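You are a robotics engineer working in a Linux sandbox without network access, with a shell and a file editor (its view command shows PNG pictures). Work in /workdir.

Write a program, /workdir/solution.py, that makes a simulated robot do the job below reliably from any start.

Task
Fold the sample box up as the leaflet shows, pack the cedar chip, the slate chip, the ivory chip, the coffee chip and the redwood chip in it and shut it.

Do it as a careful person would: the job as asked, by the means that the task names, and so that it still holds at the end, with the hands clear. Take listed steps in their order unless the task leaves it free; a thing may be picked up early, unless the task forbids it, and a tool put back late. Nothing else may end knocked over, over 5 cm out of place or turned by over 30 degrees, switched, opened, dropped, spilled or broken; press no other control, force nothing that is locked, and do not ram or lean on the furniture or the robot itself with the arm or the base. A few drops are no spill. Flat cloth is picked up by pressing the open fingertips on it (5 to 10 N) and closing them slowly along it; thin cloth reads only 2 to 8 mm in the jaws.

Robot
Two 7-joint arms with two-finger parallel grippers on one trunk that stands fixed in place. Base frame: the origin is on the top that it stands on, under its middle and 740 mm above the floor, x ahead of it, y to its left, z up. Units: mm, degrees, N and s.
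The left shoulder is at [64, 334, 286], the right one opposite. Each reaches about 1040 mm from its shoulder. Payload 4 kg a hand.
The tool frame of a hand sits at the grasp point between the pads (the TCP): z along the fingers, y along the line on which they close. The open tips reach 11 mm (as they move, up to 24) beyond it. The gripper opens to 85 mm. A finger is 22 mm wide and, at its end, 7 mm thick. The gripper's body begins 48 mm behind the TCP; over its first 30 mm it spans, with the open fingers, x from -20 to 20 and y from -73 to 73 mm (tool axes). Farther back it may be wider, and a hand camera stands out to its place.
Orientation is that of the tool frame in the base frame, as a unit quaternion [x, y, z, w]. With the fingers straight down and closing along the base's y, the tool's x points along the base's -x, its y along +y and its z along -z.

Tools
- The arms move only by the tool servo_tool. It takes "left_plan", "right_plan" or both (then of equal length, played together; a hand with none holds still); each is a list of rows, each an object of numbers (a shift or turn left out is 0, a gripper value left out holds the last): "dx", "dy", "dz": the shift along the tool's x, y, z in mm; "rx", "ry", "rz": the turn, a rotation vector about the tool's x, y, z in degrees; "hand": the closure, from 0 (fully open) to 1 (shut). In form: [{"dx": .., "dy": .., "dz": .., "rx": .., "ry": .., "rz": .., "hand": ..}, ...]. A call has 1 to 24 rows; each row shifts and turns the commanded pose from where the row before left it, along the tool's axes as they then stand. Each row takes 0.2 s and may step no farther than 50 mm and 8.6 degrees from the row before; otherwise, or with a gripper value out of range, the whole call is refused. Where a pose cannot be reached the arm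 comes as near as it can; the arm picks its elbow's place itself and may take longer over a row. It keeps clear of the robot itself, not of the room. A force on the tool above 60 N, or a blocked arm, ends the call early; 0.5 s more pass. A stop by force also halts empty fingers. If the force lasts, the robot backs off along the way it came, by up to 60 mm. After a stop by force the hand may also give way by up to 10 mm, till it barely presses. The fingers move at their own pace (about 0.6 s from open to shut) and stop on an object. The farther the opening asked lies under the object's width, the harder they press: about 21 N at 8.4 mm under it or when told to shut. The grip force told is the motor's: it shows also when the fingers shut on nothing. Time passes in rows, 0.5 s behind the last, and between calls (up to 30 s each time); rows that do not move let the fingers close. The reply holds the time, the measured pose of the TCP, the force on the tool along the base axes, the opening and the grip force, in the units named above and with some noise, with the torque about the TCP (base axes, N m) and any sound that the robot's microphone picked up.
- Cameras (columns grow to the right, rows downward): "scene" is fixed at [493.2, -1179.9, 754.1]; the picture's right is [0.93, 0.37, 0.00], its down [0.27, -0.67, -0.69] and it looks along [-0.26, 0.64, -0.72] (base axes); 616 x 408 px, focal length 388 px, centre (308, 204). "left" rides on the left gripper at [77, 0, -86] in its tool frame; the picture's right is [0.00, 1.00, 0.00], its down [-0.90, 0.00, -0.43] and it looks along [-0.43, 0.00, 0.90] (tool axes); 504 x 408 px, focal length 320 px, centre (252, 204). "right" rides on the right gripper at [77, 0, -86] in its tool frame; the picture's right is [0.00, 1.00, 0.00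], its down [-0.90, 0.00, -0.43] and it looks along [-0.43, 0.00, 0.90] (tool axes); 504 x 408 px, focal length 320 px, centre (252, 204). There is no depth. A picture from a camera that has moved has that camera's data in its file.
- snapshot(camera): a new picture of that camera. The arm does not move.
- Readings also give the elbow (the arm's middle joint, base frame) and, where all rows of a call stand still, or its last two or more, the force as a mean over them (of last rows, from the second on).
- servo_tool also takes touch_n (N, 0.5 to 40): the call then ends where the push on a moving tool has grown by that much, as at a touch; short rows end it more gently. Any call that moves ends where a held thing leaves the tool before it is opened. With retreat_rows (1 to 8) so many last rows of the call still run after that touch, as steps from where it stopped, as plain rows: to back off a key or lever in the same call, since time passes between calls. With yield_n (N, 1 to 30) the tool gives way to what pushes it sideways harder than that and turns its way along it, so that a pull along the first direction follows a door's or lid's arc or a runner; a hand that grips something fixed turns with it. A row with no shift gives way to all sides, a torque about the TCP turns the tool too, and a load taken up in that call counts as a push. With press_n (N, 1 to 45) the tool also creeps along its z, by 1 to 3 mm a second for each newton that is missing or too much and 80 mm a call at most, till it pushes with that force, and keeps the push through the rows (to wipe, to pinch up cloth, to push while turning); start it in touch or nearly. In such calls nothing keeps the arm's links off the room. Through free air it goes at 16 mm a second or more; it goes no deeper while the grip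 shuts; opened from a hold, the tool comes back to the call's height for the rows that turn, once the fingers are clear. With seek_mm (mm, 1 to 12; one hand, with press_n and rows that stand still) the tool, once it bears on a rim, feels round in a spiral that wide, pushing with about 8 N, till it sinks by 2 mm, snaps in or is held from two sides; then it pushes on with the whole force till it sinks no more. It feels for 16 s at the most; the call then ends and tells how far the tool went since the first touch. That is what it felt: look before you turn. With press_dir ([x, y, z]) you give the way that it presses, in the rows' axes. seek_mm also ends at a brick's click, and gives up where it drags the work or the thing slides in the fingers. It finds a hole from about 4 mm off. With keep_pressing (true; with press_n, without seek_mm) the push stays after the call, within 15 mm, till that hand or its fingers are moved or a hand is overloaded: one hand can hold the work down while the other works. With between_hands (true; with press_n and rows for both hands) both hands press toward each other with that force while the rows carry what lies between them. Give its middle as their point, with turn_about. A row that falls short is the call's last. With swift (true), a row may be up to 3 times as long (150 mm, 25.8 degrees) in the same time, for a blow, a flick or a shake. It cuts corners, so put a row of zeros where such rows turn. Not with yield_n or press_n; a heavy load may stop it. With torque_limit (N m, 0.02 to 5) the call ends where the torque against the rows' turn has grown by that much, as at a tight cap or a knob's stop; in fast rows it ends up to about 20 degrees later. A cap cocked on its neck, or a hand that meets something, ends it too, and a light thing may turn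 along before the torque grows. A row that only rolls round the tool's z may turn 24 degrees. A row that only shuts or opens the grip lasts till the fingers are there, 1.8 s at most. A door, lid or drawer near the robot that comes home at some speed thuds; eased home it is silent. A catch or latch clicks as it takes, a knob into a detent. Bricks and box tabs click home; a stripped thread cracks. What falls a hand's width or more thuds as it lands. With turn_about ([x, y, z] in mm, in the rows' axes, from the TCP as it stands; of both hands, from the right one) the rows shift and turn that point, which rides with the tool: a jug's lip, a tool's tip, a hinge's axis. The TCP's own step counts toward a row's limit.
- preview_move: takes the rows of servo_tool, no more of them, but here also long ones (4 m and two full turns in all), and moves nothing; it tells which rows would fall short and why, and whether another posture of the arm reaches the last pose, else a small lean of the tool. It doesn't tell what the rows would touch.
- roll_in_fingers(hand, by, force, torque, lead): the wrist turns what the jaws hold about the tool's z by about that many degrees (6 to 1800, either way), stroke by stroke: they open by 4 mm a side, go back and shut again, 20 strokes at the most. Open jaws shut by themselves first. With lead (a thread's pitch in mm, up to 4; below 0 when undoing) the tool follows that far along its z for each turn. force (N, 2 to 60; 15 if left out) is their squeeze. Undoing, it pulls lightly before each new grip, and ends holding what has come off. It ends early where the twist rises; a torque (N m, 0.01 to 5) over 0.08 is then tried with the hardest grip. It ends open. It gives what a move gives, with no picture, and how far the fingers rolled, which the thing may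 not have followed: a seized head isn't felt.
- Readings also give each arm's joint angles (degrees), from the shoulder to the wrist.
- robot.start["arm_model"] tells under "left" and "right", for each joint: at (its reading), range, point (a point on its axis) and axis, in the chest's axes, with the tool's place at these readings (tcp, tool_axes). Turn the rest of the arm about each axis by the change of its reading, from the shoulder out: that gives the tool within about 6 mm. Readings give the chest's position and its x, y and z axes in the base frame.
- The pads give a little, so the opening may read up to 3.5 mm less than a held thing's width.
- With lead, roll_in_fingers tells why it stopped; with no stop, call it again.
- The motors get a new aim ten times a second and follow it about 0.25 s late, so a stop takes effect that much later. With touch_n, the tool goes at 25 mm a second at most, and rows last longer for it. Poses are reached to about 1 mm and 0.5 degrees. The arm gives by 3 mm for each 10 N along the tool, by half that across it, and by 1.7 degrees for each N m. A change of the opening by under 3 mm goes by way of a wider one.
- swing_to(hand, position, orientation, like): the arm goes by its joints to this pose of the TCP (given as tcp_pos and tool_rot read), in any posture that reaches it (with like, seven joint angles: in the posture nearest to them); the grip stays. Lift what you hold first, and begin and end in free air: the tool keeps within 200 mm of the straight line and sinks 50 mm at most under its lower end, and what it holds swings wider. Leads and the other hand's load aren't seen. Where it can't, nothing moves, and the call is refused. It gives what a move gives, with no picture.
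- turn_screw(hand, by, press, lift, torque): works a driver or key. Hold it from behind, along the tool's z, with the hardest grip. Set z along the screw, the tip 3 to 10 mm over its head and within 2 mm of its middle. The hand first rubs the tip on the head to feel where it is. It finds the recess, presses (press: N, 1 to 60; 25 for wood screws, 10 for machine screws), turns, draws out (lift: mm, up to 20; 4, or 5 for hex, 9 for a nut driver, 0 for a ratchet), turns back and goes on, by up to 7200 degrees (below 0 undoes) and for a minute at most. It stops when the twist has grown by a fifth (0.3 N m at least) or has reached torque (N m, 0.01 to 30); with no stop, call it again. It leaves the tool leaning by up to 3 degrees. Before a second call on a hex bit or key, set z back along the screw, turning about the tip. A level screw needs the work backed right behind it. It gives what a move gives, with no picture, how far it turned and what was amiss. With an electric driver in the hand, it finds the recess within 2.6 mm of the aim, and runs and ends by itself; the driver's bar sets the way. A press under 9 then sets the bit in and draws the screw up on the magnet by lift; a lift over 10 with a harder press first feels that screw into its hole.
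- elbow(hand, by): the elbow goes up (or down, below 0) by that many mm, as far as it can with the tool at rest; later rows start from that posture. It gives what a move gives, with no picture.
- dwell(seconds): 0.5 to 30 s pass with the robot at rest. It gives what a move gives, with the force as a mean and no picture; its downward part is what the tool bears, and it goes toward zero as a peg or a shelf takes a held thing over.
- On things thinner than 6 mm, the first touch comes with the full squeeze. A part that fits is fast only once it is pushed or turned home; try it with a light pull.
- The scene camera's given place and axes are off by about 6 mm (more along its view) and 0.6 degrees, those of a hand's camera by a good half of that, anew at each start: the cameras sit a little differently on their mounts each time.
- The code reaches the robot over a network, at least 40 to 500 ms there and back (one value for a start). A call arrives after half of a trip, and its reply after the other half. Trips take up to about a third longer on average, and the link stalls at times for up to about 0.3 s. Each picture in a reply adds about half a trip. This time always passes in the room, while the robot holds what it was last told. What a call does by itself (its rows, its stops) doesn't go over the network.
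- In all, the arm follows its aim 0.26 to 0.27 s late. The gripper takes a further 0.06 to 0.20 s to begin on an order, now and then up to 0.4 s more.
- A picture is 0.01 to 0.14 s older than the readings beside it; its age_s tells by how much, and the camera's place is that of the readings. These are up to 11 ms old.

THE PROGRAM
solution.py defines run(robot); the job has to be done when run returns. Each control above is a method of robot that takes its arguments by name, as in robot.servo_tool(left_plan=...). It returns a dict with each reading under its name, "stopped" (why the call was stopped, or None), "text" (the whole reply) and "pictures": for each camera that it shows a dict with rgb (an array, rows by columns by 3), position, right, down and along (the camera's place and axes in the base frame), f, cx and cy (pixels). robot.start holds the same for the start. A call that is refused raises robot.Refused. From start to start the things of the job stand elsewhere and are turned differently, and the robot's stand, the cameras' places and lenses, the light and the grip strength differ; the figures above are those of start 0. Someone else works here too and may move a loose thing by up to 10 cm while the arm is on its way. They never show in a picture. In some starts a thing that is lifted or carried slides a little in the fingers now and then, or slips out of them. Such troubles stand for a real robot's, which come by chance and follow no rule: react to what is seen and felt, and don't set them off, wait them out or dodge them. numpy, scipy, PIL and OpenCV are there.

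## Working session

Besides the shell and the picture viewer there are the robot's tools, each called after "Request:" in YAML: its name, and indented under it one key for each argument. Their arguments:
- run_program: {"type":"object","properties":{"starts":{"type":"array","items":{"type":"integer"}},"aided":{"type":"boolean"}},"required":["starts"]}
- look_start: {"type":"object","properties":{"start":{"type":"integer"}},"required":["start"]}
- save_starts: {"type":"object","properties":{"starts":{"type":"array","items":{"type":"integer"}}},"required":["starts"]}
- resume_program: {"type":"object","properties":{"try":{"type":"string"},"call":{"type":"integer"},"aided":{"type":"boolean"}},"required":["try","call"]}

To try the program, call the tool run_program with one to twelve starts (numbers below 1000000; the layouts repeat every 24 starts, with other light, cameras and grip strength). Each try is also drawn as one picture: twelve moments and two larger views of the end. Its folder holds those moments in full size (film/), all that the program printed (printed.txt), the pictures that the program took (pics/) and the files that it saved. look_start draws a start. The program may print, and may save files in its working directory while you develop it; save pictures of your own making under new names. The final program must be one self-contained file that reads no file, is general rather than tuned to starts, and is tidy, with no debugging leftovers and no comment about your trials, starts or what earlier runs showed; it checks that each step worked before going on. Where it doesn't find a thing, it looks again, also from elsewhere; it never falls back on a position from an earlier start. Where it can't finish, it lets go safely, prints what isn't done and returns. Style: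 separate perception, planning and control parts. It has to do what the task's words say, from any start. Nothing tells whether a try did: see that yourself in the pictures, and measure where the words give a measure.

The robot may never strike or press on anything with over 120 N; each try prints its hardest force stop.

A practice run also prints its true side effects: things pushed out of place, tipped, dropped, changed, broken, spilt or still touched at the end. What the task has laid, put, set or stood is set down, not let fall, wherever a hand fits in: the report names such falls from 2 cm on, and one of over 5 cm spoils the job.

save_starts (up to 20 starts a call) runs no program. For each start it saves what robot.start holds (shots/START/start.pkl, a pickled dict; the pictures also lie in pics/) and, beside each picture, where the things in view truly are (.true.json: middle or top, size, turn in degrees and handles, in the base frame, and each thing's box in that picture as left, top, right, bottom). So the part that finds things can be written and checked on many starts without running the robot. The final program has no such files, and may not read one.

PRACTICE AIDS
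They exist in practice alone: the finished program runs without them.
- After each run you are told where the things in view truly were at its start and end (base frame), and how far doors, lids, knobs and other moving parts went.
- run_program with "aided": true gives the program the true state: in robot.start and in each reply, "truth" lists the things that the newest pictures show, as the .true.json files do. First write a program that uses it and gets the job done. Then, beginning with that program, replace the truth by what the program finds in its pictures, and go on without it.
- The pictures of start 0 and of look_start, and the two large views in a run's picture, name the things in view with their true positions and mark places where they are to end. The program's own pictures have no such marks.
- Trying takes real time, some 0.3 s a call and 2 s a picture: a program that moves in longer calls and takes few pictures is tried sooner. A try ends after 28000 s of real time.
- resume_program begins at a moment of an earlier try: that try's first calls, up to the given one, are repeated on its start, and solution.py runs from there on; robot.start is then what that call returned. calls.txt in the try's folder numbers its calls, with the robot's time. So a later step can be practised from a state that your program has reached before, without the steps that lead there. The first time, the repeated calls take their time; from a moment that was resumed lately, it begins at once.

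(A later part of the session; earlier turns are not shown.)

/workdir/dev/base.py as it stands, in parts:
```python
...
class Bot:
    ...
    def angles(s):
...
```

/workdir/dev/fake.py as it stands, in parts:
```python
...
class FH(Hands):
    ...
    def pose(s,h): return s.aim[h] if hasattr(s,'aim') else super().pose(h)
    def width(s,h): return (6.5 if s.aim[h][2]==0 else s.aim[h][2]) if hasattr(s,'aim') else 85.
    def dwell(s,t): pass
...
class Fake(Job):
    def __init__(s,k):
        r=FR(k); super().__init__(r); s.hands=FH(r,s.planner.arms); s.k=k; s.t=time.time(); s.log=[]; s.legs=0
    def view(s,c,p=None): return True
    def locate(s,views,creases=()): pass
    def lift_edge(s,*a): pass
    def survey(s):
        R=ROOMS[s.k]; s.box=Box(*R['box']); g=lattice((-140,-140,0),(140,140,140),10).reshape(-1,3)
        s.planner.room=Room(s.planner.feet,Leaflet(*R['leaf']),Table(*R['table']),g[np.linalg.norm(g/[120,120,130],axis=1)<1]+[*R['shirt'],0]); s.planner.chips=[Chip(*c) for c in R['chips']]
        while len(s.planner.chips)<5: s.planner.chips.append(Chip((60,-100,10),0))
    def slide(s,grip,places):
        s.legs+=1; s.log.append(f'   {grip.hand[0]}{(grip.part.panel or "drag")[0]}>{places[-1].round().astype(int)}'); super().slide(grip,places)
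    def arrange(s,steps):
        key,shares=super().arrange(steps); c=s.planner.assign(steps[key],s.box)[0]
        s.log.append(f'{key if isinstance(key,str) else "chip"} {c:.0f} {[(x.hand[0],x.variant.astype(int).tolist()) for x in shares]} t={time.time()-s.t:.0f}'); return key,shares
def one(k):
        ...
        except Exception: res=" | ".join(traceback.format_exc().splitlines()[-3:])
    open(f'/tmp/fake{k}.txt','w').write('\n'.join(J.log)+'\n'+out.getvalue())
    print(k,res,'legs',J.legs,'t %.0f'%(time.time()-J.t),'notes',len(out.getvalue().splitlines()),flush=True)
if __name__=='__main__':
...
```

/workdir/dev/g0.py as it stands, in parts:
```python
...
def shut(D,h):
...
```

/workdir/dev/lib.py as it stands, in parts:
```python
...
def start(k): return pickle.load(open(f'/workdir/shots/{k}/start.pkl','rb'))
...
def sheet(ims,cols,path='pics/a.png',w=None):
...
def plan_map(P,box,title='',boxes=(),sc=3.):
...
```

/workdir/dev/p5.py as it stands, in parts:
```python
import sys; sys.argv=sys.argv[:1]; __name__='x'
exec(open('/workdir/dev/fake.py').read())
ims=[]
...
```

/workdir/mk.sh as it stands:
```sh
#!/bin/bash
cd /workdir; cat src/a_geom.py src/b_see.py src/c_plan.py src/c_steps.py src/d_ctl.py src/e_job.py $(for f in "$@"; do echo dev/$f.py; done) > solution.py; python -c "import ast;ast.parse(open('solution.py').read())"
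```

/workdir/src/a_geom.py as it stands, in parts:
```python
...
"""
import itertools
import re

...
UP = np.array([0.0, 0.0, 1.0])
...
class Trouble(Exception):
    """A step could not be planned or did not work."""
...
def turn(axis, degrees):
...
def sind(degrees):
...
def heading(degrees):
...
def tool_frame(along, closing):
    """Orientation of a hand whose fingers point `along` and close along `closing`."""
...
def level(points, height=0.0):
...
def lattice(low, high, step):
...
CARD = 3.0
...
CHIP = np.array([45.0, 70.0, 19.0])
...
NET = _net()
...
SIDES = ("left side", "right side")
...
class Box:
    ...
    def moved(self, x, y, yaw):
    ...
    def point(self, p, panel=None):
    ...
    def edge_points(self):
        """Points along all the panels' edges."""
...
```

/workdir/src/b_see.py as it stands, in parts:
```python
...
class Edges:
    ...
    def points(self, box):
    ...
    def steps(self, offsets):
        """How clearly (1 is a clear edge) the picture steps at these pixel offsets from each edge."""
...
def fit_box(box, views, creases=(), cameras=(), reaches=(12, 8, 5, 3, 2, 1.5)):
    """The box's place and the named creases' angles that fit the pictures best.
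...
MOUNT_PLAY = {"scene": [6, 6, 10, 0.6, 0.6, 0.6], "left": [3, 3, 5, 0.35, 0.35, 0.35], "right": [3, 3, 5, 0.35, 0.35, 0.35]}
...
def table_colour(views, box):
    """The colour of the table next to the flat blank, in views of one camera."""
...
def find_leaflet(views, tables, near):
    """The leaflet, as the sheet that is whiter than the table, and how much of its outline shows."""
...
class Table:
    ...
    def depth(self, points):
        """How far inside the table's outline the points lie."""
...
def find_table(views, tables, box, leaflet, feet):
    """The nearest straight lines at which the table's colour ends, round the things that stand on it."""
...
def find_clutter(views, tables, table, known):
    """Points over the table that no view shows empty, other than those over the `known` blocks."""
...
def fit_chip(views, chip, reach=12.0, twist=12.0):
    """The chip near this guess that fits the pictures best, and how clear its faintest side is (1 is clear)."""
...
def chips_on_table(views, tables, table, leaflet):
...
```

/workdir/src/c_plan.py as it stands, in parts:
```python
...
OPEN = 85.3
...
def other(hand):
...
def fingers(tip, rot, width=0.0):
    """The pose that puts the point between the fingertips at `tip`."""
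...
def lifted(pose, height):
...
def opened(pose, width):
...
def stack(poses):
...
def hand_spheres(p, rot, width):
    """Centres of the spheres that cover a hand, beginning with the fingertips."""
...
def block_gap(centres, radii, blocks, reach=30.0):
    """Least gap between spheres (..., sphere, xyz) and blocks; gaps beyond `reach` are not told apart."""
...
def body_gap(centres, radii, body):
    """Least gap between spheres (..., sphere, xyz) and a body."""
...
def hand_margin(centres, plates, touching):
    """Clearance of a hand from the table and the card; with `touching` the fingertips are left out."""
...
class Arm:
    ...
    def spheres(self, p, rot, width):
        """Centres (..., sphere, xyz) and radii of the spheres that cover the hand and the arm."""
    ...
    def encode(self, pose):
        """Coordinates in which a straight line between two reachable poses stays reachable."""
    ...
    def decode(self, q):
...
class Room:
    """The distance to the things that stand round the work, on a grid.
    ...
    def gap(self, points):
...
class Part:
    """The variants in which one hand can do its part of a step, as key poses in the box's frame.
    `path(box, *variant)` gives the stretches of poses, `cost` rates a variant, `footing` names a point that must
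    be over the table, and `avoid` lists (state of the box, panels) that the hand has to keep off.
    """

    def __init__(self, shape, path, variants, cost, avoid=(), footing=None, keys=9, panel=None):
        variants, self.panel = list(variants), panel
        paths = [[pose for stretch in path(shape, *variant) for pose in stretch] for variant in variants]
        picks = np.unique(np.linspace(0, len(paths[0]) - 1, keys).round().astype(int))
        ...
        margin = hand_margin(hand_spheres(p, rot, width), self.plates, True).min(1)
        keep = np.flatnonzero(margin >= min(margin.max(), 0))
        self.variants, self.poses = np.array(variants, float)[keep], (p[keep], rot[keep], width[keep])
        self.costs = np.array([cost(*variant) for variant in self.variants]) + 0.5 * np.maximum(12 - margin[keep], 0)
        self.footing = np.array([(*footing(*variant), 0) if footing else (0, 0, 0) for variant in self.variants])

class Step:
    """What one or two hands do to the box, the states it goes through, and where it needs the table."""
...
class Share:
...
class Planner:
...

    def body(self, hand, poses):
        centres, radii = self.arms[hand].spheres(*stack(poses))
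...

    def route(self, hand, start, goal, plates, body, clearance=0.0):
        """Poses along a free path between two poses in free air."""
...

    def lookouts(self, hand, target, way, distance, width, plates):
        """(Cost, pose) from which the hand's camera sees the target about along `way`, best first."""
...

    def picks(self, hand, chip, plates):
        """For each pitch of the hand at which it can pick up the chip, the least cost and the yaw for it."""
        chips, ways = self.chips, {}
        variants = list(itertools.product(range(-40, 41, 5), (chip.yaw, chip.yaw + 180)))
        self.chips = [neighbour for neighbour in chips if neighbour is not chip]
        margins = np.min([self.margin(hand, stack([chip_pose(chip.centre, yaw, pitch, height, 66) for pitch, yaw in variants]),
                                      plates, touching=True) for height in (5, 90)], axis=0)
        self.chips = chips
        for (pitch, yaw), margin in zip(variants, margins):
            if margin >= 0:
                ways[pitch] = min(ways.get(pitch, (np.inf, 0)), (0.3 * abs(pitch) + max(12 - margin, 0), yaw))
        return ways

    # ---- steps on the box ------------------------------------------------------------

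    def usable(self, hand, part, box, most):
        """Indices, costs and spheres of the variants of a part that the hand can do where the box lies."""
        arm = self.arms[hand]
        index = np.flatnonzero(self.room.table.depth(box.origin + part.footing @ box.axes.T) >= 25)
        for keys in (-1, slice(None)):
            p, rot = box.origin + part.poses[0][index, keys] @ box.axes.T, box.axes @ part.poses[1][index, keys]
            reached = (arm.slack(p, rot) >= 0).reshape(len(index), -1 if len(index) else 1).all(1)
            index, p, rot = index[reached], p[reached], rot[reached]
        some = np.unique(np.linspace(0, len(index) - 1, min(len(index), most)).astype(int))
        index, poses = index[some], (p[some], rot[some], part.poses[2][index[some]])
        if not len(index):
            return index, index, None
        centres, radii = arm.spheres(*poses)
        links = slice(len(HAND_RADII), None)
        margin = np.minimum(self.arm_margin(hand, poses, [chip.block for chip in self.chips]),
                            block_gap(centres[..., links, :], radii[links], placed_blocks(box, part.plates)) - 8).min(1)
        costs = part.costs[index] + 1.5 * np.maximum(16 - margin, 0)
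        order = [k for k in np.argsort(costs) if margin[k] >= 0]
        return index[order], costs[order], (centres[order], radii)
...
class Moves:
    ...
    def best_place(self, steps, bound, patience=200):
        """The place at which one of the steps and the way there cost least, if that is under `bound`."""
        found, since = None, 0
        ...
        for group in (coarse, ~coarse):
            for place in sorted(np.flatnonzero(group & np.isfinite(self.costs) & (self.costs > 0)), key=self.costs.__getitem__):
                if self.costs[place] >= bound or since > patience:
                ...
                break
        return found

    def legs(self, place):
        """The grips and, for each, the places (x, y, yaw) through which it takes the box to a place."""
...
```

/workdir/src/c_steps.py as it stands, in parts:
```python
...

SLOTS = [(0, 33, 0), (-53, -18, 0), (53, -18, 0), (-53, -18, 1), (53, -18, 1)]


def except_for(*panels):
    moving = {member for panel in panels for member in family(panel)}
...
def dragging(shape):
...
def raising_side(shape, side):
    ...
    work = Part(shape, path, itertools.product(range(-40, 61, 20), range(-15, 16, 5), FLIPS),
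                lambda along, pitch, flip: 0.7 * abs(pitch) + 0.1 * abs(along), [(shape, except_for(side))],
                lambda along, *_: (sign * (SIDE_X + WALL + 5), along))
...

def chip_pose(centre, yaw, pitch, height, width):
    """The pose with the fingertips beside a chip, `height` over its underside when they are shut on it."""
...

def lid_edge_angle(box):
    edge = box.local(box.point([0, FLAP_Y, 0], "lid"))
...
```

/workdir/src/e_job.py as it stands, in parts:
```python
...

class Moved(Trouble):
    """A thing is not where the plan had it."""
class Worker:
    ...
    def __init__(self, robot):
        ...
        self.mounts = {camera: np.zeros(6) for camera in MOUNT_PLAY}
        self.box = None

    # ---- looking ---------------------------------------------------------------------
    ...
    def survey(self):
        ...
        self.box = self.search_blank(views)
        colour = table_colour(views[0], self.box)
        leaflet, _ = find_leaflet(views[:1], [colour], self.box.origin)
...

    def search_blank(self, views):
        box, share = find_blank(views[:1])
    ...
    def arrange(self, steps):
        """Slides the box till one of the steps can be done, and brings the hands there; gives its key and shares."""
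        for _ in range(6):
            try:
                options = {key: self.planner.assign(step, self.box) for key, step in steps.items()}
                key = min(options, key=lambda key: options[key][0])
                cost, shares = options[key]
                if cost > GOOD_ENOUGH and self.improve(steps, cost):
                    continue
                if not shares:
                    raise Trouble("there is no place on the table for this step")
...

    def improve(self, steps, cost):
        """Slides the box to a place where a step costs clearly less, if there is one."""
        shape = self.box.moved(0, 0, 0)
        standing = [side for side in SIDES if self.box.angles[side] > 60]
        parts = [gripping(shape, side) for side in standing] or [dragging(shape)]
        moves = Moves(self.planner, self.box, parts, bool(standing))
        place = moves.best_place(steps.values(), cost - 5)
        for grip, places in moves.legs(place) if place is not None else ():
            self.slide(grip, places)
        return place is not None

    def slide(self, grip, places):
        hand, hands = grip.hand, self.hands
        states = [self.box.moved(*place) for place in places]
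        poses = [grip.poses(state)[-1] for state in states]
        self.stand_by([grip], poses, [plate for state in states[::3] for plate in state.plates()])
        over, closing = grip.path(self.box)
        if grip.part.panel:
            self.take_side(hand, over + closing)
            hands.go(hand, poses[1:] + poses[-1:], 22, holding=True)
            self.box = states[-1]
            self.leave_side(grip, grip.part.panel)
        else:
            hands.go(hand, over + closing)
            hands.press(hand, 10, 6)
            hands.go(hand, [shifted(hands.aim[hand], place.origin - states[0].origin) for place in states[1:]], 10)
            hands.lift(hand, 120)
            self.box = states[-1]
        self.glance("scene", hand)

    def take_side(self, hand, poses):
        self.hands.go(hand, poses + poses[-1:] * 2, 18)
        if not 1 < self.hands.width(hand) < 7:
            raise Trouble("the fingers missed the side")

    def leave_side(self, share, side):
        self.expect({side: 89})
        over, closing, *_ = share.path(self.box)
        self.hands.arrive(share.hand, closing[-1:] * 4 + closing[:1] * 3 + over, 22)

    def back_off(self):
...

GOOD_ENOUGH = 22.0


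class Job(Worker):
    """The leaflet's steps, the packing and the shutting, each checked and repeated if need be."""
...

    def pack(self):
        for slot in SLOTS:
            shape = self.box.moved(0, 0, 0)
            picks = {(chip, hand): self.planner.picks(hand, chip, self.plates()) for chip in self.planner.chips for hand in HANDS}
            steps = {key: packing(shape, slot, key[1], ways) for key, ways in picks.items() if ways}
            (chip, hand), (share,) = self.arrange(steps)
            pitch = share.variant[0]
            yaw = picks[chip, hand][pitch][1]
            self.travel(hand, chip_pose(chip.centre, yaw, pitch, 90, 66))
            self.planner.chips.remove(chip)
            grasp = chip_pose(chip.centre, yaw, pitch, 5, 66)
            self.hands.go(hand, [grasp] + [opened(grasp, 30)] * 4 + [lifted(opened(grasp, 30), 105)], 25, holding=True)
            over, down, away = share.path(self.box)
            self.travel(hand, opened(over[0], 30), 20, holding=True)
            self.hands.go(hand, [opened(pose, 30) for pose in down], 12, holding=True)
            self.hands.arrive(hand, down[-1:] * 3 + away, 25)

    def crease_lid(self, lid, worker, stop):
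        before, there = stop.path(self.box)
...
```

View /workdir/pics/a.png

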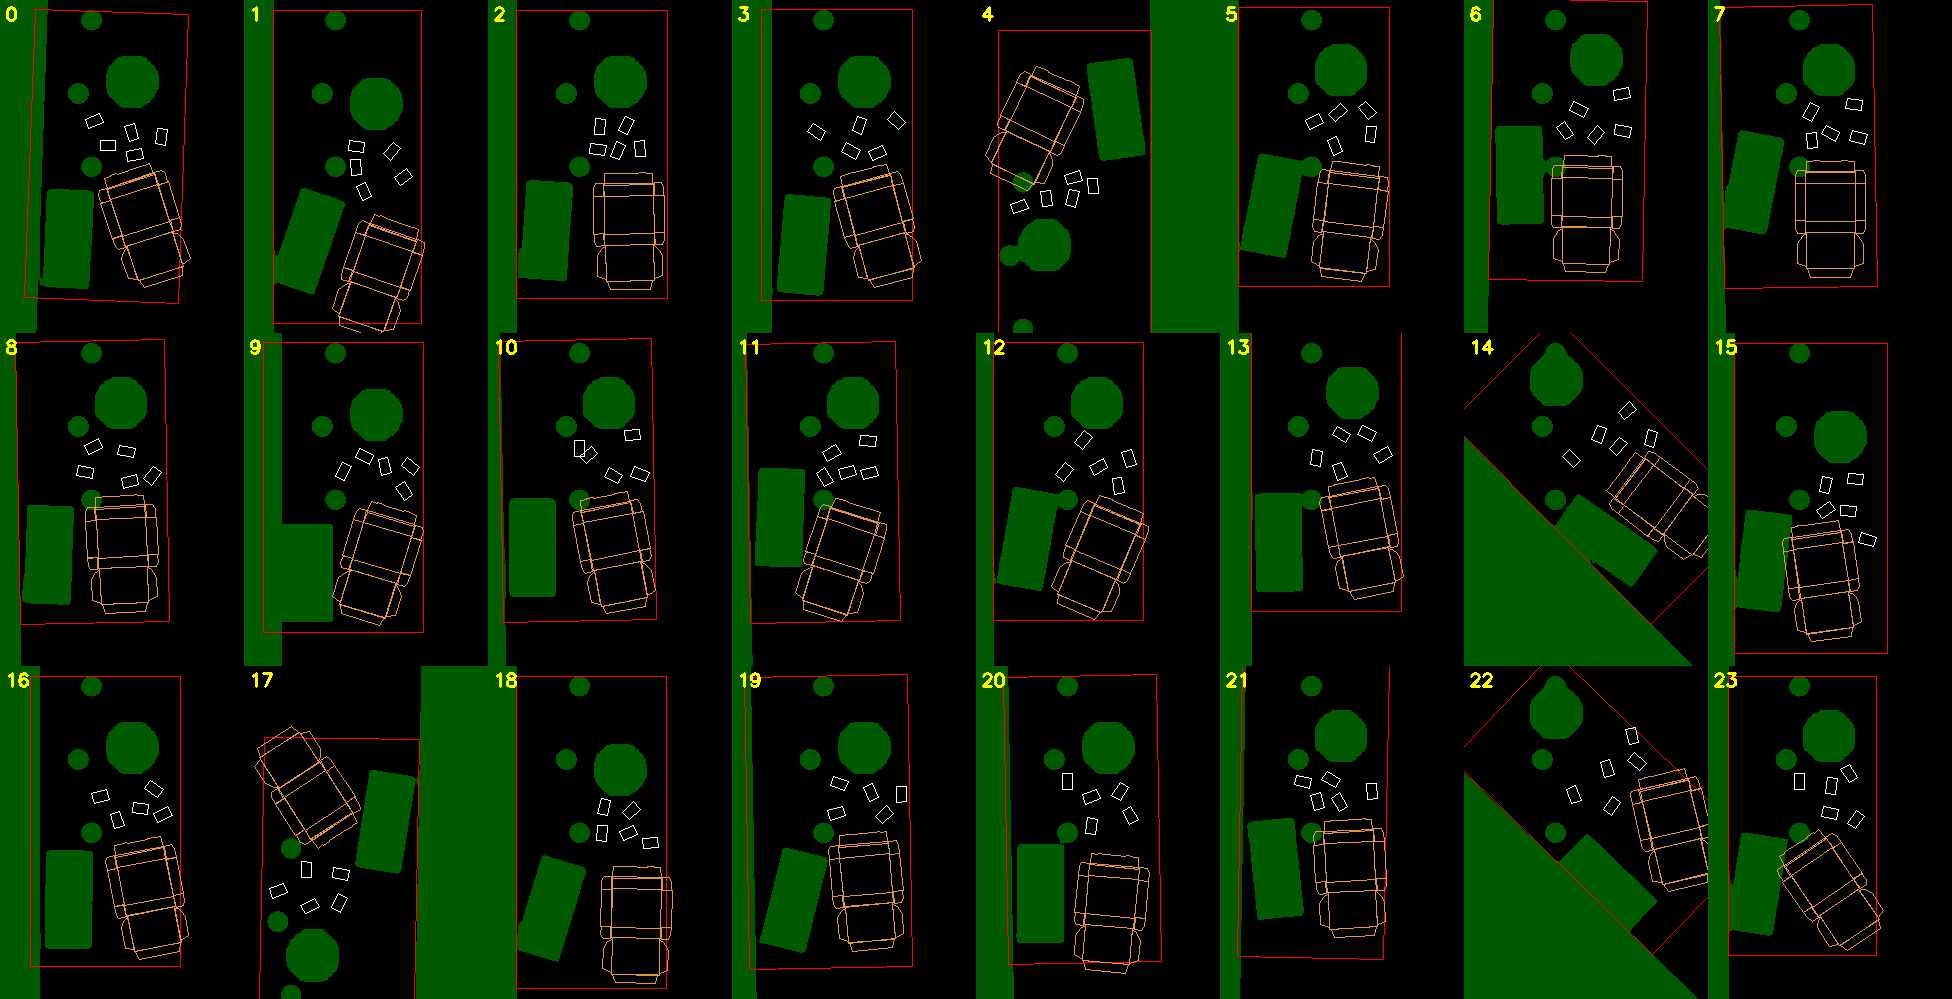

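```bash
cd /workdir && python - <<'E'
p='src/c_plan.py'; s=open(p).read()
a=s.index('    def picks(self'); b=s.index('    # ---- steps on the box')
s=s[:a]+'''    def picks(self, hand, chip, plates):
        """For each grip with which the hand can take the chip or set it down, the least cost and the turn for it."""
        variants, ways = list(itertools.product(CHIP_GRIPS, (0, 180))), {}
        with self.only(neighbour for neighbour in self.chips if neighbour is not chip):
            margins = np.min([self.margin(hand, stack([chip_pose(chip, *grip, turned, height, 66) for grip, turned in variants]),
                                          plates, touching=True) for height in (5, 45, HOVER)], axis=0)
        for ((pitch, offset), turned), margin in zip(variants, margins):
            if margin >= 0:
                cost = 0.3 * abs(pitch) + 0.4 * abs(offset) + max(12 - margin, 0)
                ways[pitch, offset] = min(ways.get((pitch, offset), (np.inf, 0)), (cost, turned))
        return ways

    def store(self, chip, plates, busy):
        """The hand, grip, new place and turn with which to set a chip aside, away from the `busy` points."""
        spots = level(lattice(chip.centre[:2] - 640, chip.centre[:2] + 640, 40).reshape(-1, 2), CHIP[2] / 2)
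        taken = np.array([known.centre for known in self.chips])
        apart = KDTree(busy).query(spots)[0]
        free = ((self.room.table.depth(spots) > 70) & (self.room.gap(spots) > 75) & (apart > 75)
                & (KDTree(taken).query(spots)[0] > 105) & (block_gap(spots[:, None], 50.0, plates) > 25))
        costs = 0.03 * np.linalg.norm(spots - chip.centre, axis=1) - 0.1 * np.minimum(apart, 220)
        picks, choices = {hand: self.picks(hand, chip, plates) for hand in HANDS}, []
        for cost, spot in sorted(zip(costs[free], spots[free]), key=lambda entry: entry[0])[:30]:
            for there in (Chip(spot, yaw) for yaw in (0, 60, 120)):
                sets = {hand: self.picks(hand, there, plates) for hand in HANDS}
                later = sum(min([way[0] for way in ways.values()] + [25]) for ways in sets.values()) / 2
                choices += [(cost + later + picks[hand][grip][0] + sets[hand][grip][0], hand, grip, there, sets[hand][grip][1])
                            for hand in HANDS for grip in picks[hand].keys() & sets[hand].keys()]
        if not choices:
            raise Trouble("there is no place to set a chip aside")
        return min(choices, key=lambda choice: choice[0])[1:]

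'''+s[b:]
s=s.replace('''    def body(self, hand, poses):''','''    @contextlib.contextmanager
    def only(self, chips):
        """Plans for a while as if there were no other chips."""
        everything, self.chips = self.chips, list(chips)
        try:
            yield
        finally:
            self.chips = everything

    def body(self, hand, poses):''')
s=s.replace("np.flatnonzero(group & np.isfinite(self.costs) & (self.costs > 0))","np.flatnonzero(group & np.isfinite(self.costs))")
s=s.replace('''        """The place at which one of the steps and the way there cost least, if that is under `bound`."""''','''        """The least cost under `bound` of one of the steps and the way there, and the place for it or None."""''')
s=s.replace('''                break
        return found
''','''                break
        return bound, found
''')
open(p,'w').write(s)
p='src/a_geom.py'; s=open(p).read()
s=s.replace("import itertools\n","import contextlib\nimport itertools\n"); open(p,'w').write(s)

p='src/c_steps.py'; s=open(p).read()
a=s.index('def chip_pose'); b=s.index('def lid_edge_angle')
s=s[:a]+'''def chip_pose(chip, pitch, offset, turned, height, width):
    """The pose with the fingertips beside a chip, `height` over its underside when they are shut on it."""
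    closing = heading(chip.yaw + turned)
    tip = chip.centre + np.cross(UP, closing) * offset + UP * (height - CHIP[2] / 2 + 11 * abs(sind(pitch)))
    return opened(fingers(tip, turn(closing, pitch) @ tool_frame(-UP, closing), CHIP[0]), width)


def slot_place(box, slot):
    return Chip(box.point([*slot[:2], CARD + CHIP[2] * (slot[2] + 0.5)]), box.yaw)


def packing(shape, slot, hand, picks):
    """The hand sets a chip down in a slot, in the grip with which it picked the chip up."""
    def path(box, *grip):
        over, near, down = (chip_pose(slot_place(box, slot), *grip, height, 53) for height in (110 - CHIP[2] * slot[2], 20, 5))
        return [over], [near, down]

    work = Part(shape, path, [(*grip, turned) for grip in picks for turned in (0, 180)],
                lambda pitch, offset, turned: picks[pitch, offset][0], [(shape, NET)])
    return Step([work], footing=list(itertools.product((-85, 85), (-60, 60))), hands=[hand])


'''+s[b:]
s=s.replace('''SLOTS = [(0, 33, 0), (-53, -18, 0), (53, -18, 0), (-53, -18, 1), (53, -18, 1)]
''','''SLOTS = [(0, 33, 0), (-53, -18, 0), (53, -18, 0), (-53, -18, 1), (53, -18, 1)]
CHIP_GRIPS = list(itertools.product(range(-40, 41, 10), (-15, 0, 15)))
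HOVER = 95.0
''')
s=s.replace("lambda along, pitch, flip: 0.7 * abs(pitch) + 0.1 * abs(along), [(shape, except_for(side))],","lambda along, pitch, flip: 0.3 * abs(pitch) + 0.06 * pitch ** 2 + 0.1 * abs(along), [(shape, except_for(side))],")
open(p,'w').write(s)

p='src/e_job.py'; s=open(p).read()
a=s.index('        colour = table_colour(views[0]'); b=s.index('    def search_blank')
s=s[:a]+'''        colour = table_colour(views[:1], self.box)
        self.leaflet, _ = find_leaflet(views[:1], [colour], self.box.origin)
        table = find_table(views[:1], [colour], self.box, self.leaflet, self.planner.feet)
        self.planner.room = Room(self.planner.feet, self.leaflet, table)

        views = []
        for hand in HANDS:
            for spot, azimuth in (((0, -40, 0), 0), ((0, 170, 0), 120), ((0, 40, 0), 240)):
                views.append(self.view_of(self.box.point(spot), 0.4 * heading(azimuth) - UP, 430, [hand]))
        for spot in self.planner.survey_spots(self.box):
            views.append(self.view_of(spot, -UP, 470))
        views = [view for view in views if view] + [self.view("scene")]
        self.surveyed(views)

    def surveyed(self, views):
        planner = self.planner
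        self.box = fit_box(self.box, views, cameras=tuple(MOUNT_PLAY))
        self.table_colours = {camera: table_colour([view for view in views if view.camera == camera], self.box) for camera in MOUNT_PLAY}
        colours = [self.table_colours[view.camera] for view in views]
        table = find_table(views, colours, self.box, self.leaflet, planner.feet)
        planner.room = Room(planner.feet, self.leaflet, table)
        views = self.count_chips(views, CHIP_COUNT)
        colours = [self.table_colours[view.camera] for view in views]
        clutter = find_clutter(views, colours, table, self.box.plates() + [chip.block for chip in planner.chips])
        planner.room = Room(planner.feet, self.leaflet, table, clutter)

    def count_chips(self, views, wanted):
        """Finds so many chips on the table, taking more pictures if need be; gives all the pictures."""
        for azimuth in (0, 180, 90, 270, None):
            near = [view for view in views if view.camera != "scene"]
            found = chips_on_table(near, [self.table_colours[view.camera] for view in near], self.planner.room.table, self.leaflet)
            self.planner.chips = [chip for clearness, chip in found[:wanted] if clearness > CLEAR_CHIP]
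            if len(self.planner.chips) == wanted or azimuth is None:
                return views
            middle = np.mean([chip.centre for chip in self.planner.chips] or [self.box.origin], 0)
            more = [self.view_of(middle + 110 * heading(azimuth + side), 0.3 * heading(azimuth - side) - UP, 400) for side in (-45, 45)]
            views = views + [view for view in more if view]

'''+s[b:]
s=s.replace("        self.box = None\n","        self.box = self.leaflet = self.table_colours = None\n")
a=s.index('                if cost > GOOD_ENOUGH'); b=s.index('                if not shares:')
s=s[:a]+'''                if cost > GOOD_ENOUGH and self.improve(steps.values(), cost):
                    continue
'''+s[b:]
a=s.index('    def improve('); b=s.index('    def slide(')
s=s[:a]+'''    def improve(self, steps, cost):
        """Slides the box to a place where a step costs clearly less, or sets a chip aside that is in the way of that."""
        shape = self.box.moved(0, 0, 0)
        standing = [side for side in SIDES if self.box.angles[side] > 60]
        parts = [gripping(shape, side) for side in standing] or [dragging(shape)]
        moves = Moves(self.planner, self.box, parts, bool(standing))
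        cost, place = moves.best_place(steps, cost - 5)
        if cost > BEARABLE and self.planner.chips and self.box.angles["lid flap"] < 70:
            with self.planner.only([]):
                free = Moves(self.planner, self.box, parts, bool(standing))
                better = free.best_place(steps, cost - 20)[1]
                if better is not None:
                    way = [stop for _, stops in free.legs(better) for stop in stops] + [free.places[better]]
            if better is not None:
                self.set_aside(np.concatenate([self.box.moved(*stop).edge_points() for stop in way]))
                return True
        for grip, places in moves.legs(place) if place is not None else ():
            self.slide(grip, places)
        return place is not None

    def set_aside(self, busy):
        """Takes the chips that lie near the `busy` points, or else the nearest one, to free places on the table."""
        planner, near = self.planner, KDTree(busy)
        chips = sorted(planner.chips, key=lambda chip: near.query(chip.centre)[0])
        for chip in chips[:max(sum(near.query(chip.centre)[0] < 55 for chip in chips), 1)]:
            hand, grip, there, turned = planner.store(chip, self.plates(), busy)
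            self.pick(hand, chip, grip)
            self.put(hand, [chip_pose(there, *grip, turned, height, 66) for height in (HOVER, 20, 5)])
            planner.chips.append(there)

    def pick(self, hand, chip, grip):
        """Takes a last look at a chip, grips it and lifts it."""
        planner, hands = self.planner, self.hands
        ways = planner.picks(hand, chip, self.plates())
        if grip not in ways:
            raise Moved("the chip cannot be taken that way any more")
        grip = (*grip, ways[grip][1])
        self.make_way(other(hand), [chip_pose(chip, *grip, height, 66) for height in (5, HOVER)])
        self.travel(hand, chip_pose(chip, *grip, HOVER, 66))
        seen = self.confirm(hand, chip)
        down = chip_pose(seen, *grip, 5, 66)
        hands.go(hand, [lifted(down, 40)])
        if hands.go(hand, [down], 10, touch_n=8.0):
            raise Moved("a finger came down on something beside the chip")
        hands.go(hand, [opened(down, SQUEEZE)] * 5)
        if abs(hands.width(hand) - CHIP[0] + 1.5) > 4:
            raise Moved("the fingers did not get the chip")
        planner.chips.remove(chip)
        hands.go(hand, [lifted(opened(down, SQUEEZE), height) for height in (10, HOVER)], 25, holding=True)

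    def confirm(self, hand, chip):
        seen, clearness = fit_chip([self.view(hand)], chip)
        if clearness < CLEAR_CHIP:
            raise Moved("the chip is not where it was")
        return seen

    def put(self, hand, poses):
        """Carries the chip over its place, lowers it till it touches, and lets go."""
        over, near, down = (opened(pose, SQUEEZE) for pose in poses)
        self.travel(hand, over, 25, holding=True)
        self.hands.go(hand, [near], 20, holding=True)
        self.hands.go(hand, [lifted(down, -3)], 4, holding=True, touch_n=3.0)
        down = opened(self.hands.aim[hand], poses[-1][2])
        self.hands.arrive(hand, [down] * 4 + [lifted(down, 25), poses[0]], 25)

'''+s[b:]
s=s.replace('''GOOD_ENOUGH = 22.0


class Job''','''class Job''')
s=s.replace('''class Moved(Trouble):''','''CHIP_COUNT, CLEAR_CHIP, SQUEEZE = 5, 0.65, 25.0
GOOD_ENOUGH, BEARABLE = 22.0, 50.0


class Moved(Trouble):''')
a=s.index('            (chip, hand), (share,) = self.arrange'); b=s.index('    def crease_lid')
s=s[:a]+'''            (chip, hand), (share,) = self.arrange(steps)
            self.pick(hand, chip, tuple(share.variant[:2]))
            self.put(hand, share.poses(self.box))

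'''+s[b:]
s=s.replace("for _ in range(6):\n            try:\n                options","for _ in range(8):\n            try:\n                options")
open(p,'w').write(s)
p='dev/fake.py'; s=open(p).read()
s=s.replace("    def width(s,h): return (6.5 if s.aim[h][2]==0 else s.aim[h][2])","    def width(s,h): return (6.5 if s.aim[h][2]==0 else 44 if s.aim[h][2]==SQUEEZE else s.aim[h][2])")
s=s.replace("    def lift_edge(s,*a): pass\n","""    def lift_edge(s,*a): pass
    def confirm(s,h,c): return c
    def set_aside(s,b):
        old=list(s.planner.chips); super().set_aside(b); s.log.append('   aside '+str([c.centre[:2] for c in s.planner.chips if c not in old])); s.aside+=sum(c not in old for c in s.planner.chips)
""").replace("s.legs=0","s.legs=0; s.aside=0; s.costs=[]").replace("'legs',J.legs,","'legs',J.legs,'aside',J.aside,'worst',sorted(J.costs)[-3:],").replace("        s.log.append(f'{key if","        s.costs.append((round(c),''.join(w[0] for w in key.split()) if isinstance(key,str) else 'chip')); s.log.append(f'{key if")
s=s.replace("Chip((60,-100,10),0)","Chip((50,-190,10),0)")
open(p,'w').write(s)
E
time python dev/fake.py 1 4 15 8 18 20
```

```text
4 FAIL the left side is not folded: there is no place on the table for this step legs 0 aside 0 worst [] t 9 notes 3
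1                ~~~~~~~~~~~~~~~^^^^^^^ |   File "e_job", line 168, in arrange | ValueError: min() iterable argument is empty legs 9 aside 3 worst [(21, 'lfe'), (21, 'rs'), (34, 'ls')] t 46 notes 0
15                ~~~~~~~~~~~~~~~^^^^^^^ |   File "e_job", line 168, in arrange | ValueError: min() iterable argument is empty legs 11 aside 1 worst [(22, 'ls'), (25, 'rs'), (26, 'iw')] t 73 notes 1
8                ~~~~~~~~~~~~~~~^^^^^^^ |   File "e_job", line 168, in arrange | ValueError: min() iterable argument is empty legs 10 aside 0 worst [(24, 'rfe'), (25, 'iw'), (41, 'rs')] t 38 notes 0
20 ok legs 9 aside 0 worst [(21, 'rfe'), (27, 'lbe'), (40, 'ls')] t 27 notes 0
18                ~~~~~~~~~~~~~~~^^^^^^^ |   File "e_job", line 168, in arrange | ValueError: min() iterable argument is empty legs 12 aside 0 worst [(24, 'chip'), (27, 'chip'), (38, 'rs')] t 48 notes 1
real	2m9.878s
user	3m44.962s
sys	0m13.039s
```

```bash
cd /workdir && python - <<'E'
p='src/c_plan.py'; s=open(p).read()
s=s.replace('''    be over the table, and `avoid` lists (state of the box, panels) that the hand has to keep off.
    """
''','''    be over the table, and `avoid` lists (state of the box, panels) that the hand has to keep off.
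    `errand` holds, for each variant, spheres in the room that the hand fills on its way, and that the box must leave free.
    """

    errand = None
''')
s=s.replace('''        costs = part.costs[index] + 1.5 * np.maximum(16 - margin, 0)
''','''        if part.errand is not None:
            margin = np.minimum(margin, hand_margin(part.errand[index], placed_blocks(box, part.plates), False).min(1))
        costs = part.costs[index] + 1.5 * np.maximum(16 - margin, 0)
''')
open(p,'w').write(s)
p='src/c_steps.py'; s=open(p).read()
s=s.replace("def packing(shape, slot, hand, picks):","def packing(shape, slot, chip, hand, picks):")
s=s.replace('''picks[pitch, offset][0], [(shape, NET)])
''','''picks[pitch, offset][0], [(shape, NET)])
    work.errand = np.array([hand_spheres(*stack([chip_pose(chip, *grip, picks[grip][1], height, 66) for height in (14, HOVER)]))
                            for grip in map(tuple, work.variants[:, :2])])
''')
open(p,'w').write(s)
p='src/e_job.py'; s=open(p).read()
s=s.replace("self.planner.picks(hand, chip, self.plates()) for chip in self.planner.chips for hand in HANDS}","self.planner.picks(hand, chip, []) for chip in self.planner.chips for hand in HANDS}")
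s=s.replace("packing(shape, slot, key[1], ways)","packing(shape, slot, *key, ways)")
s=s.replace('''        for _ in range(8):
            try:
                options''','''        for _ in range(8 if steps else 0):
            try:
                options''')
open(p,'w').write(s)
p='dev/fake.py'; s=open(p).read()
s=s.replace("    open(f'/tmp/fake{k}.txt'","    cv2.imwrite(f'/tmp/fake{k}.png',plan_map(J.planner,J.box,k,J.hist))\n    open(f'/tmp/fake{k}.txt'").replace("s.legs=0;","s.legs=0; s.hist=[];").replace("s.legs+=1;","s.legs+=1; s.hist.append(s.box);")
open(p,'w').write(s)
E
time python dev/fake.py 1 15 8 18; cat /tmp/fake8.txt; python -c "
exec(open('dev/lib.py').read()); sheet([cv2.imread(f'/tmp/fake{k}.png') for k in (1,15,8,18)],4)"
```

```text
1 FAIL the box could not be brought into place legs 10 aside 3 worst [(21, 'lfe'), (21, 'rs'), (34, 'ls')] t 37 notes 0
15 FAIL the box could not be brought into place legs 11 aside 1 worst [(22, 'ls'), (25, 'rs'), (26, 'iw')] t 61 notes 1
8 FAIL the box could not be brought into place legs 10 aside 0 worst [(24, 'rfe'), (25, 'iw'), (41, 'rs')] t 38 notes 0
18 FAIL the box could not be brought into place legs 12 aside 0 worst [(21, 'iw'), (27, 'chip'), (38, 'rs')] t 60 notes 1
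   rd>[ 238 -541 -177]
right side 41 [('r', [20, -15, -1]), ('l', [0, 20, 80, 42, 1])] t=2
   rr>[ 358 -541 -217]
   rr>[ 358 -501  103]
left side 22 [('r', [40, -5, 1]), ('l', [20, 40, 160, 33, 1])] t=6
left front ear 11 [('r', [0, 0, 0]), ('l', [70, 0, 180, 24, -1])] t=7
   rl>[ 358 -501  143]
right front ear 24 [('l', [270, 20, 90]), ('r', [0, 0, 320, 12, 1])] t=13
   rl>[ 158 -781  143]
front wall 7 [('r', [-1, -10, -1])] t=15
left side 0 [('r', [0, 0, -1])] t=15
right side 4 [('r', [0, -12, 1])] t=15
   rr>[ 238 -621  323]
inner wall 25 [('r', [-25, -10, 1, 0]), ('l', [-25, 68, 300, 42, 1])] t=22
wall top 7 [('r', [0, -10, -1])] t=22
   rr>[ 238 -461  283]
left back ear 14 [('l', [0, 10, 270]), ('r', [70, 40, 220, 12, 1])] t=27
right back ear 14 [('r', [90, 10, 135]), ('l', [-70, 40, 340, 12, 1])] t=27
   rr>[ 198 -661  283]
back wall 1 [('r', [1, 30, -1])] t=29
lid flap 14 [('r', [0, 1])] t=29
   rr>[ 158 -621  223]
right lid wing 0 [('r', [0, -1])] t=31
left lid wing 0 [('r', [0, 1])] t=31
   rr>[ 238 -621  343]
lid flap 13 [('l', [0, -10, 1]), ('r', [50, 165, 140, 12, 1])] t=35
chip 6 [('r', [-20, 0, 180])] t=35
chip 11 [('r', [-20, 0, 180])] t=35
chip 11 [('r', [-20, 0, 180])] t=36
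chip 15 [('r', [-40, 0, 180])] t=36
real	2m1.745s
user	3m2.230s
sys	0m10.885s
```

View /workdir/pics/a.png

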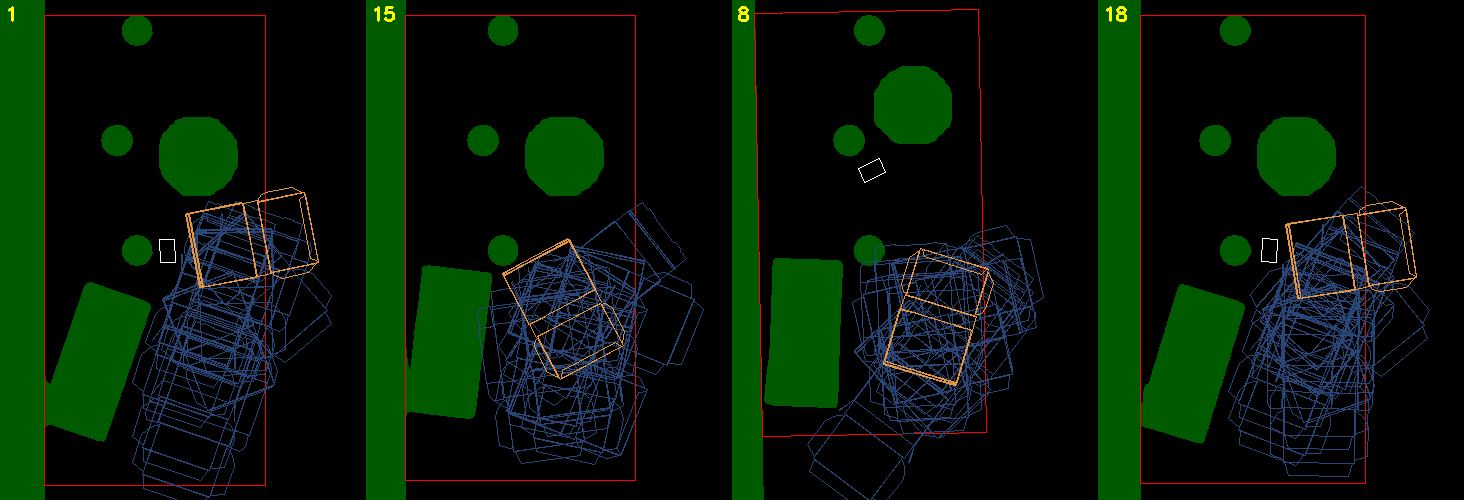

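```bash
cd /workdir && tail -8 /tmp/fake15.txt; python - <<'E'
p='src/c_steps.py'; s=open(p).read()
a=s.index('def chip_pose'); b=s.index('def slot_place')
s=s[:a]+'''def chip_pose(chip, grip, turned, height, gap=CHIP_GAP):
    """The pose with the fingertips beside a chip, open by `gap` more than it, and `height` over its underside when shut."""
    pitch, offset, lengthwise = grip
    closing, span = heading(chip.yaw + turned + 90 * lengthwise), CHIP[int(lengthwise)]
    tip = chip.centre + np.cross(UP, closing) * offset + UP * (height - CHIP[2] / 2 + 11 * abs(sind(pitch)))
    return opened(fingers(tip, turn(closing, pitch) @ tool_frame(-UP, closing), span), min(span + gap, OPEN))


'''+s[b:]
a=s.index('    def path(box, *grip):\n        over, near'); b=s.index('    return Step([work], footing=list(itertools.product((-85, 85), (-60, 60)))')
s=s[:a]+'''    def path(box, *variant):
        over, near, down = (chip_pose(slot_place(box, slot), variant[:3], variant[3], height, 8)
                            for height in (110 - CHIP[2] * slot[2], 25, 5))
        return [over], [near, down]

    work = Part(shape, path, [(*grip, turned) for grip in picks for turned in (0, 180)],
                lambda *variant: picks[variant[:3]][0], [(shape, NET)], strict=True)
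    work.errand = np.array([hand_spheres(*stack([chip_pose(chip, grip, picks[grip][1], height) for height in (14, HOVER)]))
                            for grip in map(tuple, work.variants[:, :3])])
'''+s[b:]
s=s.replace('''CHIP_GRIPS = list(itertools.product(range(-40, 41, 10), (-15, 0, 15)))
HOVER = 95.0
''','''CHIP_GRIPS = [(pitch, offset, lengthwise) for pitch in range(-40, 41, 10)
              for offset, lengthwise in ((-15, 0), (0, 0), (15, 0), (0, 1))]
HOVER, CHIP_GAP = 95.0, 21.0
''')
open(p,'w').write(s)
p='src/c_plan.py'; s=open(p).read()
s=s.replace("footing=None, keys=9, panel=None):","footing=None, keys=9, panel=None, strict=False):")
s=s.replace("keep = np.flatnonzero(margin >= min(margin.max(), 0))","keep = np.flatnonzero(margin >= (-3 if strict else min(margin.max(), 0)))")
s=s.replace("self.footing = np.array([(*footing(*variant), 0) if footing else (0, 0, 0) for variant in self.variants])","self.footing = level(np.reshape([footing(*variant) if footing else (0, 0) for variant in self.variants], (-1, 2)))")
s=s.replace("chip_pose(chip, *grip, turned, height, 66) for grip, turned in variants","chip_pose(chip, *variant, height) for variant in variants")
s=s.replace('''        for ((pitch, offset), turned), margin in zip(variants, margins):
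            if margin >= 0:
                cost = 0.3 * abs(pitch) + 0.4 * abs(offset) + max(12 - margin, 0)
                ways[pitch, offset] = min(ways.get((pitch, offset), (np.inf, 0)), (cost, turned))
''','''        for (grip, turned), margin in zip(variants, margins):
            if margin >= 0:
                ways[grip] = min(ways.get(grip, (np.inf, 0)), (abs(np.array(grip)) @ [0.3, 0.4, 8] + max(12 - margin, 0), turned))
''')
open(p,'w').write(s)
p='src/e_job.py'; s=open(p).read()
s=s.replace("[chip_pose(there, *grip, turned, height, 66) for height in (HOVER, 20, 5)]","[chip_pose(there, grip, turned, height) for height in (HOVER, 25, 5)]")
a=s.index("        grip = (*grip, ways[grip][1])"); b=s.index("    def confirm")
s=s[:a]+'''        over, down = (chip_pose(chip, grip, ways[grip][1], height) for height in (HOVER, 5))
        self.make_way(other(hand), [over, down])
        self.travel(hand, over)
        down = chip_pose(self.confirm(hand, chip), grip, ways[grip][1], 5)
        hands.go(hand, [lifted(down, 40)])
        if hands.go(hand, [down], 10, touch_n=8.0):
            raise Moved("a finger came down on something beside the chip")
        hands.go(hand, [opened(down, SQUEEZE)] * 5)
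        if abs(hands.width(hand) - CHIP[int(grip[2])] + 1.5) > 4:
            raise Moved("the fingers did not get the chip")
        planner.chips.remove(chip)
        hands.go(hand, [lifted(opened(down, SQUEEZE), height) for height in (10, HOVER)], 25, holding=True)

'''+s[b:]
s=s.replace("tuple(share.variant[:2])","tuple(share.variant[:3])")
a=s.index("    def set_aside"); b=s.index("    def pick(")
s=s[:a]+'''    def set_aside(self, busy):
        """Takes the chips that lie near the `busy` points, or else the nearest one, to free places on the table."""
        planner, near = self.planner, KDTree(busy)
        chips = sorted(planner.chips, key=lambda chip: near.query(chip.centre)[0])
        for chip in chips[:max(sum(near.query(chip.centre)[0] < 55 for chip in chips), 1)]:
            hand, grip, there, turned = planner.store(chip, self.plates(), busy)
            self.pick(hand, chip, grip)
            self.put(hand, [chip_pose(there, grip, turned, height) for height in (HOVER, 25, 5)])
            planner.chips.append(there)

'''+s[b:]
a=s.index("    def pack(self)"); b=s.index("    def crease_lid")
s=s[:a]+'''    def pack(self):
        planner, slots = self.planner, list(SLOTS)
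        while slots:
            shape = self.box.moved(0, 0, 0)
            picks = {(chip, hand): planner.picks(hand, chip, []) for chip in planner.chips for hand in HANDS}
            steps = {key: packing(shape, slots[0], *key, ways) for key, ways in picks.items() if ways}
            direct = [cost for key, step in steps.items() for cost in step.parts[0].costs[:1]]
            if not direct:
                self.set_aside(self.box.edge_points())
                continue
            (chip, hand), (share,) = self.arrange(steps)
            self.pick(hand, chip, tuple(share.variant[:3]))
            self.put(hand, share.poses(self.box))
            slots.pop(0)

'''+s[b:]
open(p,'w').write(s)
p='dev/fake.py'; s=open(p).read()
s=s.replace("44 if s.aim[h][2]==SQUEEZE","s.span if s.aim[h][2]==SQUEEZE").replace("    def confirm(","    def pick(s,h,c,g): s.hands.span=CHIP[int(g[2])]; super().pick(h,c,g)\n    def confirm(")
open(p,'w').write(s)
E
time python dev/fake.py 1 15 8 18; tail -n 8 /tmp/fake{1,8,15,18}.txt
```

```text
lid flap 17 [('r', [0, 0, 1]), ('l', [-50, 165, 20, 42, 1])] t=53
chip 6 [('r', [-20, 0, 0])] t=53
chip 17 [('r', [-20, 0, 0])] t=54
   rr>[ 198 -745 -112]
chip 6 [('r', [0, 0, 0])] t=56
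   rr>[ 198 -425 -152]
chip 7 [('l', [10, 0, 0])] t=61
Trying the left side again: the right hand cannot get out of the way
1 FAIL no free path for the right hand legs 9 aside 3 worst [(21, 'lfe'), (21, 'rs'), (34, 'ls')] t 54 notes 0
8 ok legs 12 aside 0 worst [(24, 'rfe'), (25, 'iw'), (41, 'rs')] t 40 notes 0
18 ok legs 13 aside 3 worst [(21, 'iw'), (27, 'ls'), (47, 'rs')] t 61 notes 0
Still running in the background as job /tmp/bash_jobs.1000/74aa83ef3434 (pid 7706).
```

```bash
cd /workdir && kill -- -$(cat /tmp/bash_jobs.1000/74aa83ef3434/pid); tail -n 6 /tmp/fake1.txt; cat > dev/p6.py <<'E'
import sys; k=int(sys.argv[1]); sys.argv=sys.argv[:1]; __name__='x'
exec(open('/workdir/dev/fake.py').read())
import traceback
J=Fake(k); r0=Planner.route
def route(s,hand,a,b,plates,body,cl=0.):
    try: return r0(s,hand,a,b,plates,body,cl)
    except Trouble:
        print('ROUTE',hand,s.arms[hand].encode(a),s.arms[hand].encode(b),a[0],b[0],s.margin(hand,stack([a,b]),plates,body),'other',J.hands.aim[other(hand)][0],[f.name for f in traceback.extract_stack()[-5:-1]]); 
        pickle.dump((hand,a,b,plates,body,cl,[(c.centre,c.yaw) for c in s.chips]),open(f'/tmp/route{k}.pkl','wb'))
        J.n=getattr(J,'n',0)+1
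        if J.n>3: sys.exit()
        raise
Planner.route=route
try: J.do()
except Trouble as e: print(e)
E
(timeout 100 python dev/p6.py 1 & timeout 100 python dev/p6.py 15 | sed 's/^/15: /'; wait)
```

```text
right lid wing 6 [('r', [0, -1])] t=42
   rr>[ 275 -516  341]
lid flap 7 [('l', [0, 0, 1]), ('r', [0, 165, 120, 24, 1])] t=45
chip 11 [('r', [-20, 0, 0, 180])] t=46
chip 15 [('r', [-20, 0, 0, 180])] t=47
chip 20 [('r', [-30, 0, 0, 180])] t=48
15: ROUTE right [105. 520. 240.   0.   0.   0.] [ 30. 320. 440.   0.   0.   0.] [-74.7 172.3 240. ] [ 337. -170.  440.] [ 2.3 20. ] other [ 185.2 -374.9  124.1] ['set_aside', 'put', 'travel', 'make_way']
15: ROUTE right [105. 520. 240.   0.   0.   0.] [-105.  420.  240.    0.    0.    0.] [-74.7 172.3 240. ] [ -48.8 -735.7  240. ] [ 2.3 20. ] other [ 185.2 -374.9  124.1] ['set_aside', 'put', 'travel', 'make_way']
15: ROUTE right [105. 520. 240.   0.   0.   0.] [-105.  420.  340.    0.    0.    0.] [-74.7 172.3 240. ] [ -48.8 -735.7  340. ] [ 2.3 20. ] other [ 185.2 -374.9  124.1] ['set_aside', 'put', 'travel', 'make_way']
15: ROUTE right [105. 520. 240.   0.   0.   0.] [-105.  320.  240.    0.    0.    0.] [-74.7 172.3 240. ] [ -22.9 -639.1  240. ] [ 2.3 20. ] other [ 185.2 -374.9  124.1] ['set_aside', 'put', 'travel', 'make_way']
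ROUTE right [131.7 312.1 124.5 -28.5  -9.4  -9.9] [-61.4 429.1 137.5 -20.2  22.1  32.5] [ -13.5 -174.5  124.5] [ 315.7 -560.7  137.5] [ 8.8 20. ] other [510.4  69.9 340. ] ['pack', 'put', 'travel', 'route']
ROUTE right [131.7 312.1 124.5 -28.5  -9.4  -9.9] [-61.4 429.1 137.5 -20.2  22.1  32.5] [ -13.5 -174.5  124.5] [ 315.7 -560.7  137.5] [ 8.8 20. ] other [510.4  69.9 340. ] ['pack', 'put', 'travel', 'route']
no free path for the right hand
```

```bash
cd /workdir && python - <<'E'
p='src/c_plan.py'; s=open(p).read()
a=s.index('    def route(self'); b=s.index('    def lookouts(')
s=s[:a]+'''    def route(self, hand, start, goal, plates, body, load=0.0):
        """Poses along a free path between two poses in free air, for a hand with a load of some radius."""
        arm, width, scale = self.arms[hand], max(start[2], goal[2]), np.array([7, 1, 1, 5, 5, 4])
        ends = np.array([arm.encode(start), arm.encode(goal)])

        def margin(q):
            p, rot = arm.decode(q)
            loaded = np.minimum(self.room.gap(p) - load, block_gap(p[:, None], load, plates))
            return np.minimum(self.margin(hand, (p, rot, width), plates, body), loaded)

        def line(u, v):
            return np.linspace(u, v, int(np.linalg.norm((v - u) * scale) / 25) + 2)[1:]

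        def along(stops):
            return np.concatenate([line(u, v) for u, v in itertools.pairwise(stops)])

        def detours():
            yield ends
            for height in (150, 220, 300, 380):
                yield [ends[0], *np.where(np.arange(6) == 2, np.maximum(ends, height), ends), ends[1]]
            share, spread = np.clip(self.rng.uniform(-0.5, 1.5, (3000, 1)), 0, 1), self.rng.uniform(0.1, 1, (3000, 1))
            nodes = ends[0] + share * (ends[1] - ends[0]) + self.rng.normal(size=(3000, 6)) * spread * [30, 130, 130, 20, 20, 40]
            nodes[:, 2] = ends[:, 2].min() + abs(nodes[:, 2] - ends[:, 2].min())
            nodes = np.concatenate([ends, nodes[margin(nodes) >= need + 4]])
            lengths, neighbours = KDTree(nodes * scale).query(nodes * scale, min(25, len(nodes)))
            graph = np.zeros((len(nodes), len(nodes)), np.float32)
            np.put_along_axis(graph, neighbours, lengths + 60, 1)
            graph = sparse.csr_matrix(np.maximum(graph, graph.T))
            for _ in range(150):
                previous, chain = dijkstra(graph, indices=1, return_predecessors=True)[1], [0]
                while previous[chain[-1]] >= 0:
                    chain.append(previous[chain[-1]])
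                if chain[-1] != 1:
                    return
                yield nodes[chain]
                for u, v in itertools.pairwise(chain):
                    if margin(line(nodes[u], nodes[v])).min() < need:
                        graph[u, v] = graph[v, u] = np.inf

        need = min(0.0, margin(ends).min() - 3)
        for q in map(along, detours()):
            if margin(q).min() >= need:
                return [(*pose, goal[2]) for pose in zip(*arm.decode(q))][:-1] + [goal]
        raise Trouble(f"no free path for the {hand} hand")

    def waiting_poses(self, hand, now, plates, body):
        """Poses on its own side in which an idle hand is well out of the way, nearest first."""
        arm = self.arms[hand]
        q = np.array([(azimuth * np.sign(arm.foot[1]), radius, height, 0, 0, 0) for azimuth in range(-30, 121, 15)
                      for radius in (320, 420, 520) for height in (240, 340, 440)], float)
        p, rot = arm.decode(q)
        margin = np.minimum(self.margin(hand, (p, rot, now[2]), plates), body_gap(*arm.spheres(p, rot, now[2]), body) - 50)
        costs = np.linalg.norm(p - now[0], axis=1) + 15 * np.maximum(25 - margin, 0)
        return [(p[k], rot[k], now[2]) for k in np.argsort(costs) if margin[k] > -25]

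'''+s[b:]
open(p,'w').write(s)
E
sed -n '/def travel/,/def stand_by/p' src/e_job.py | head -5 >/dev/null
```

```text
(no output)
```

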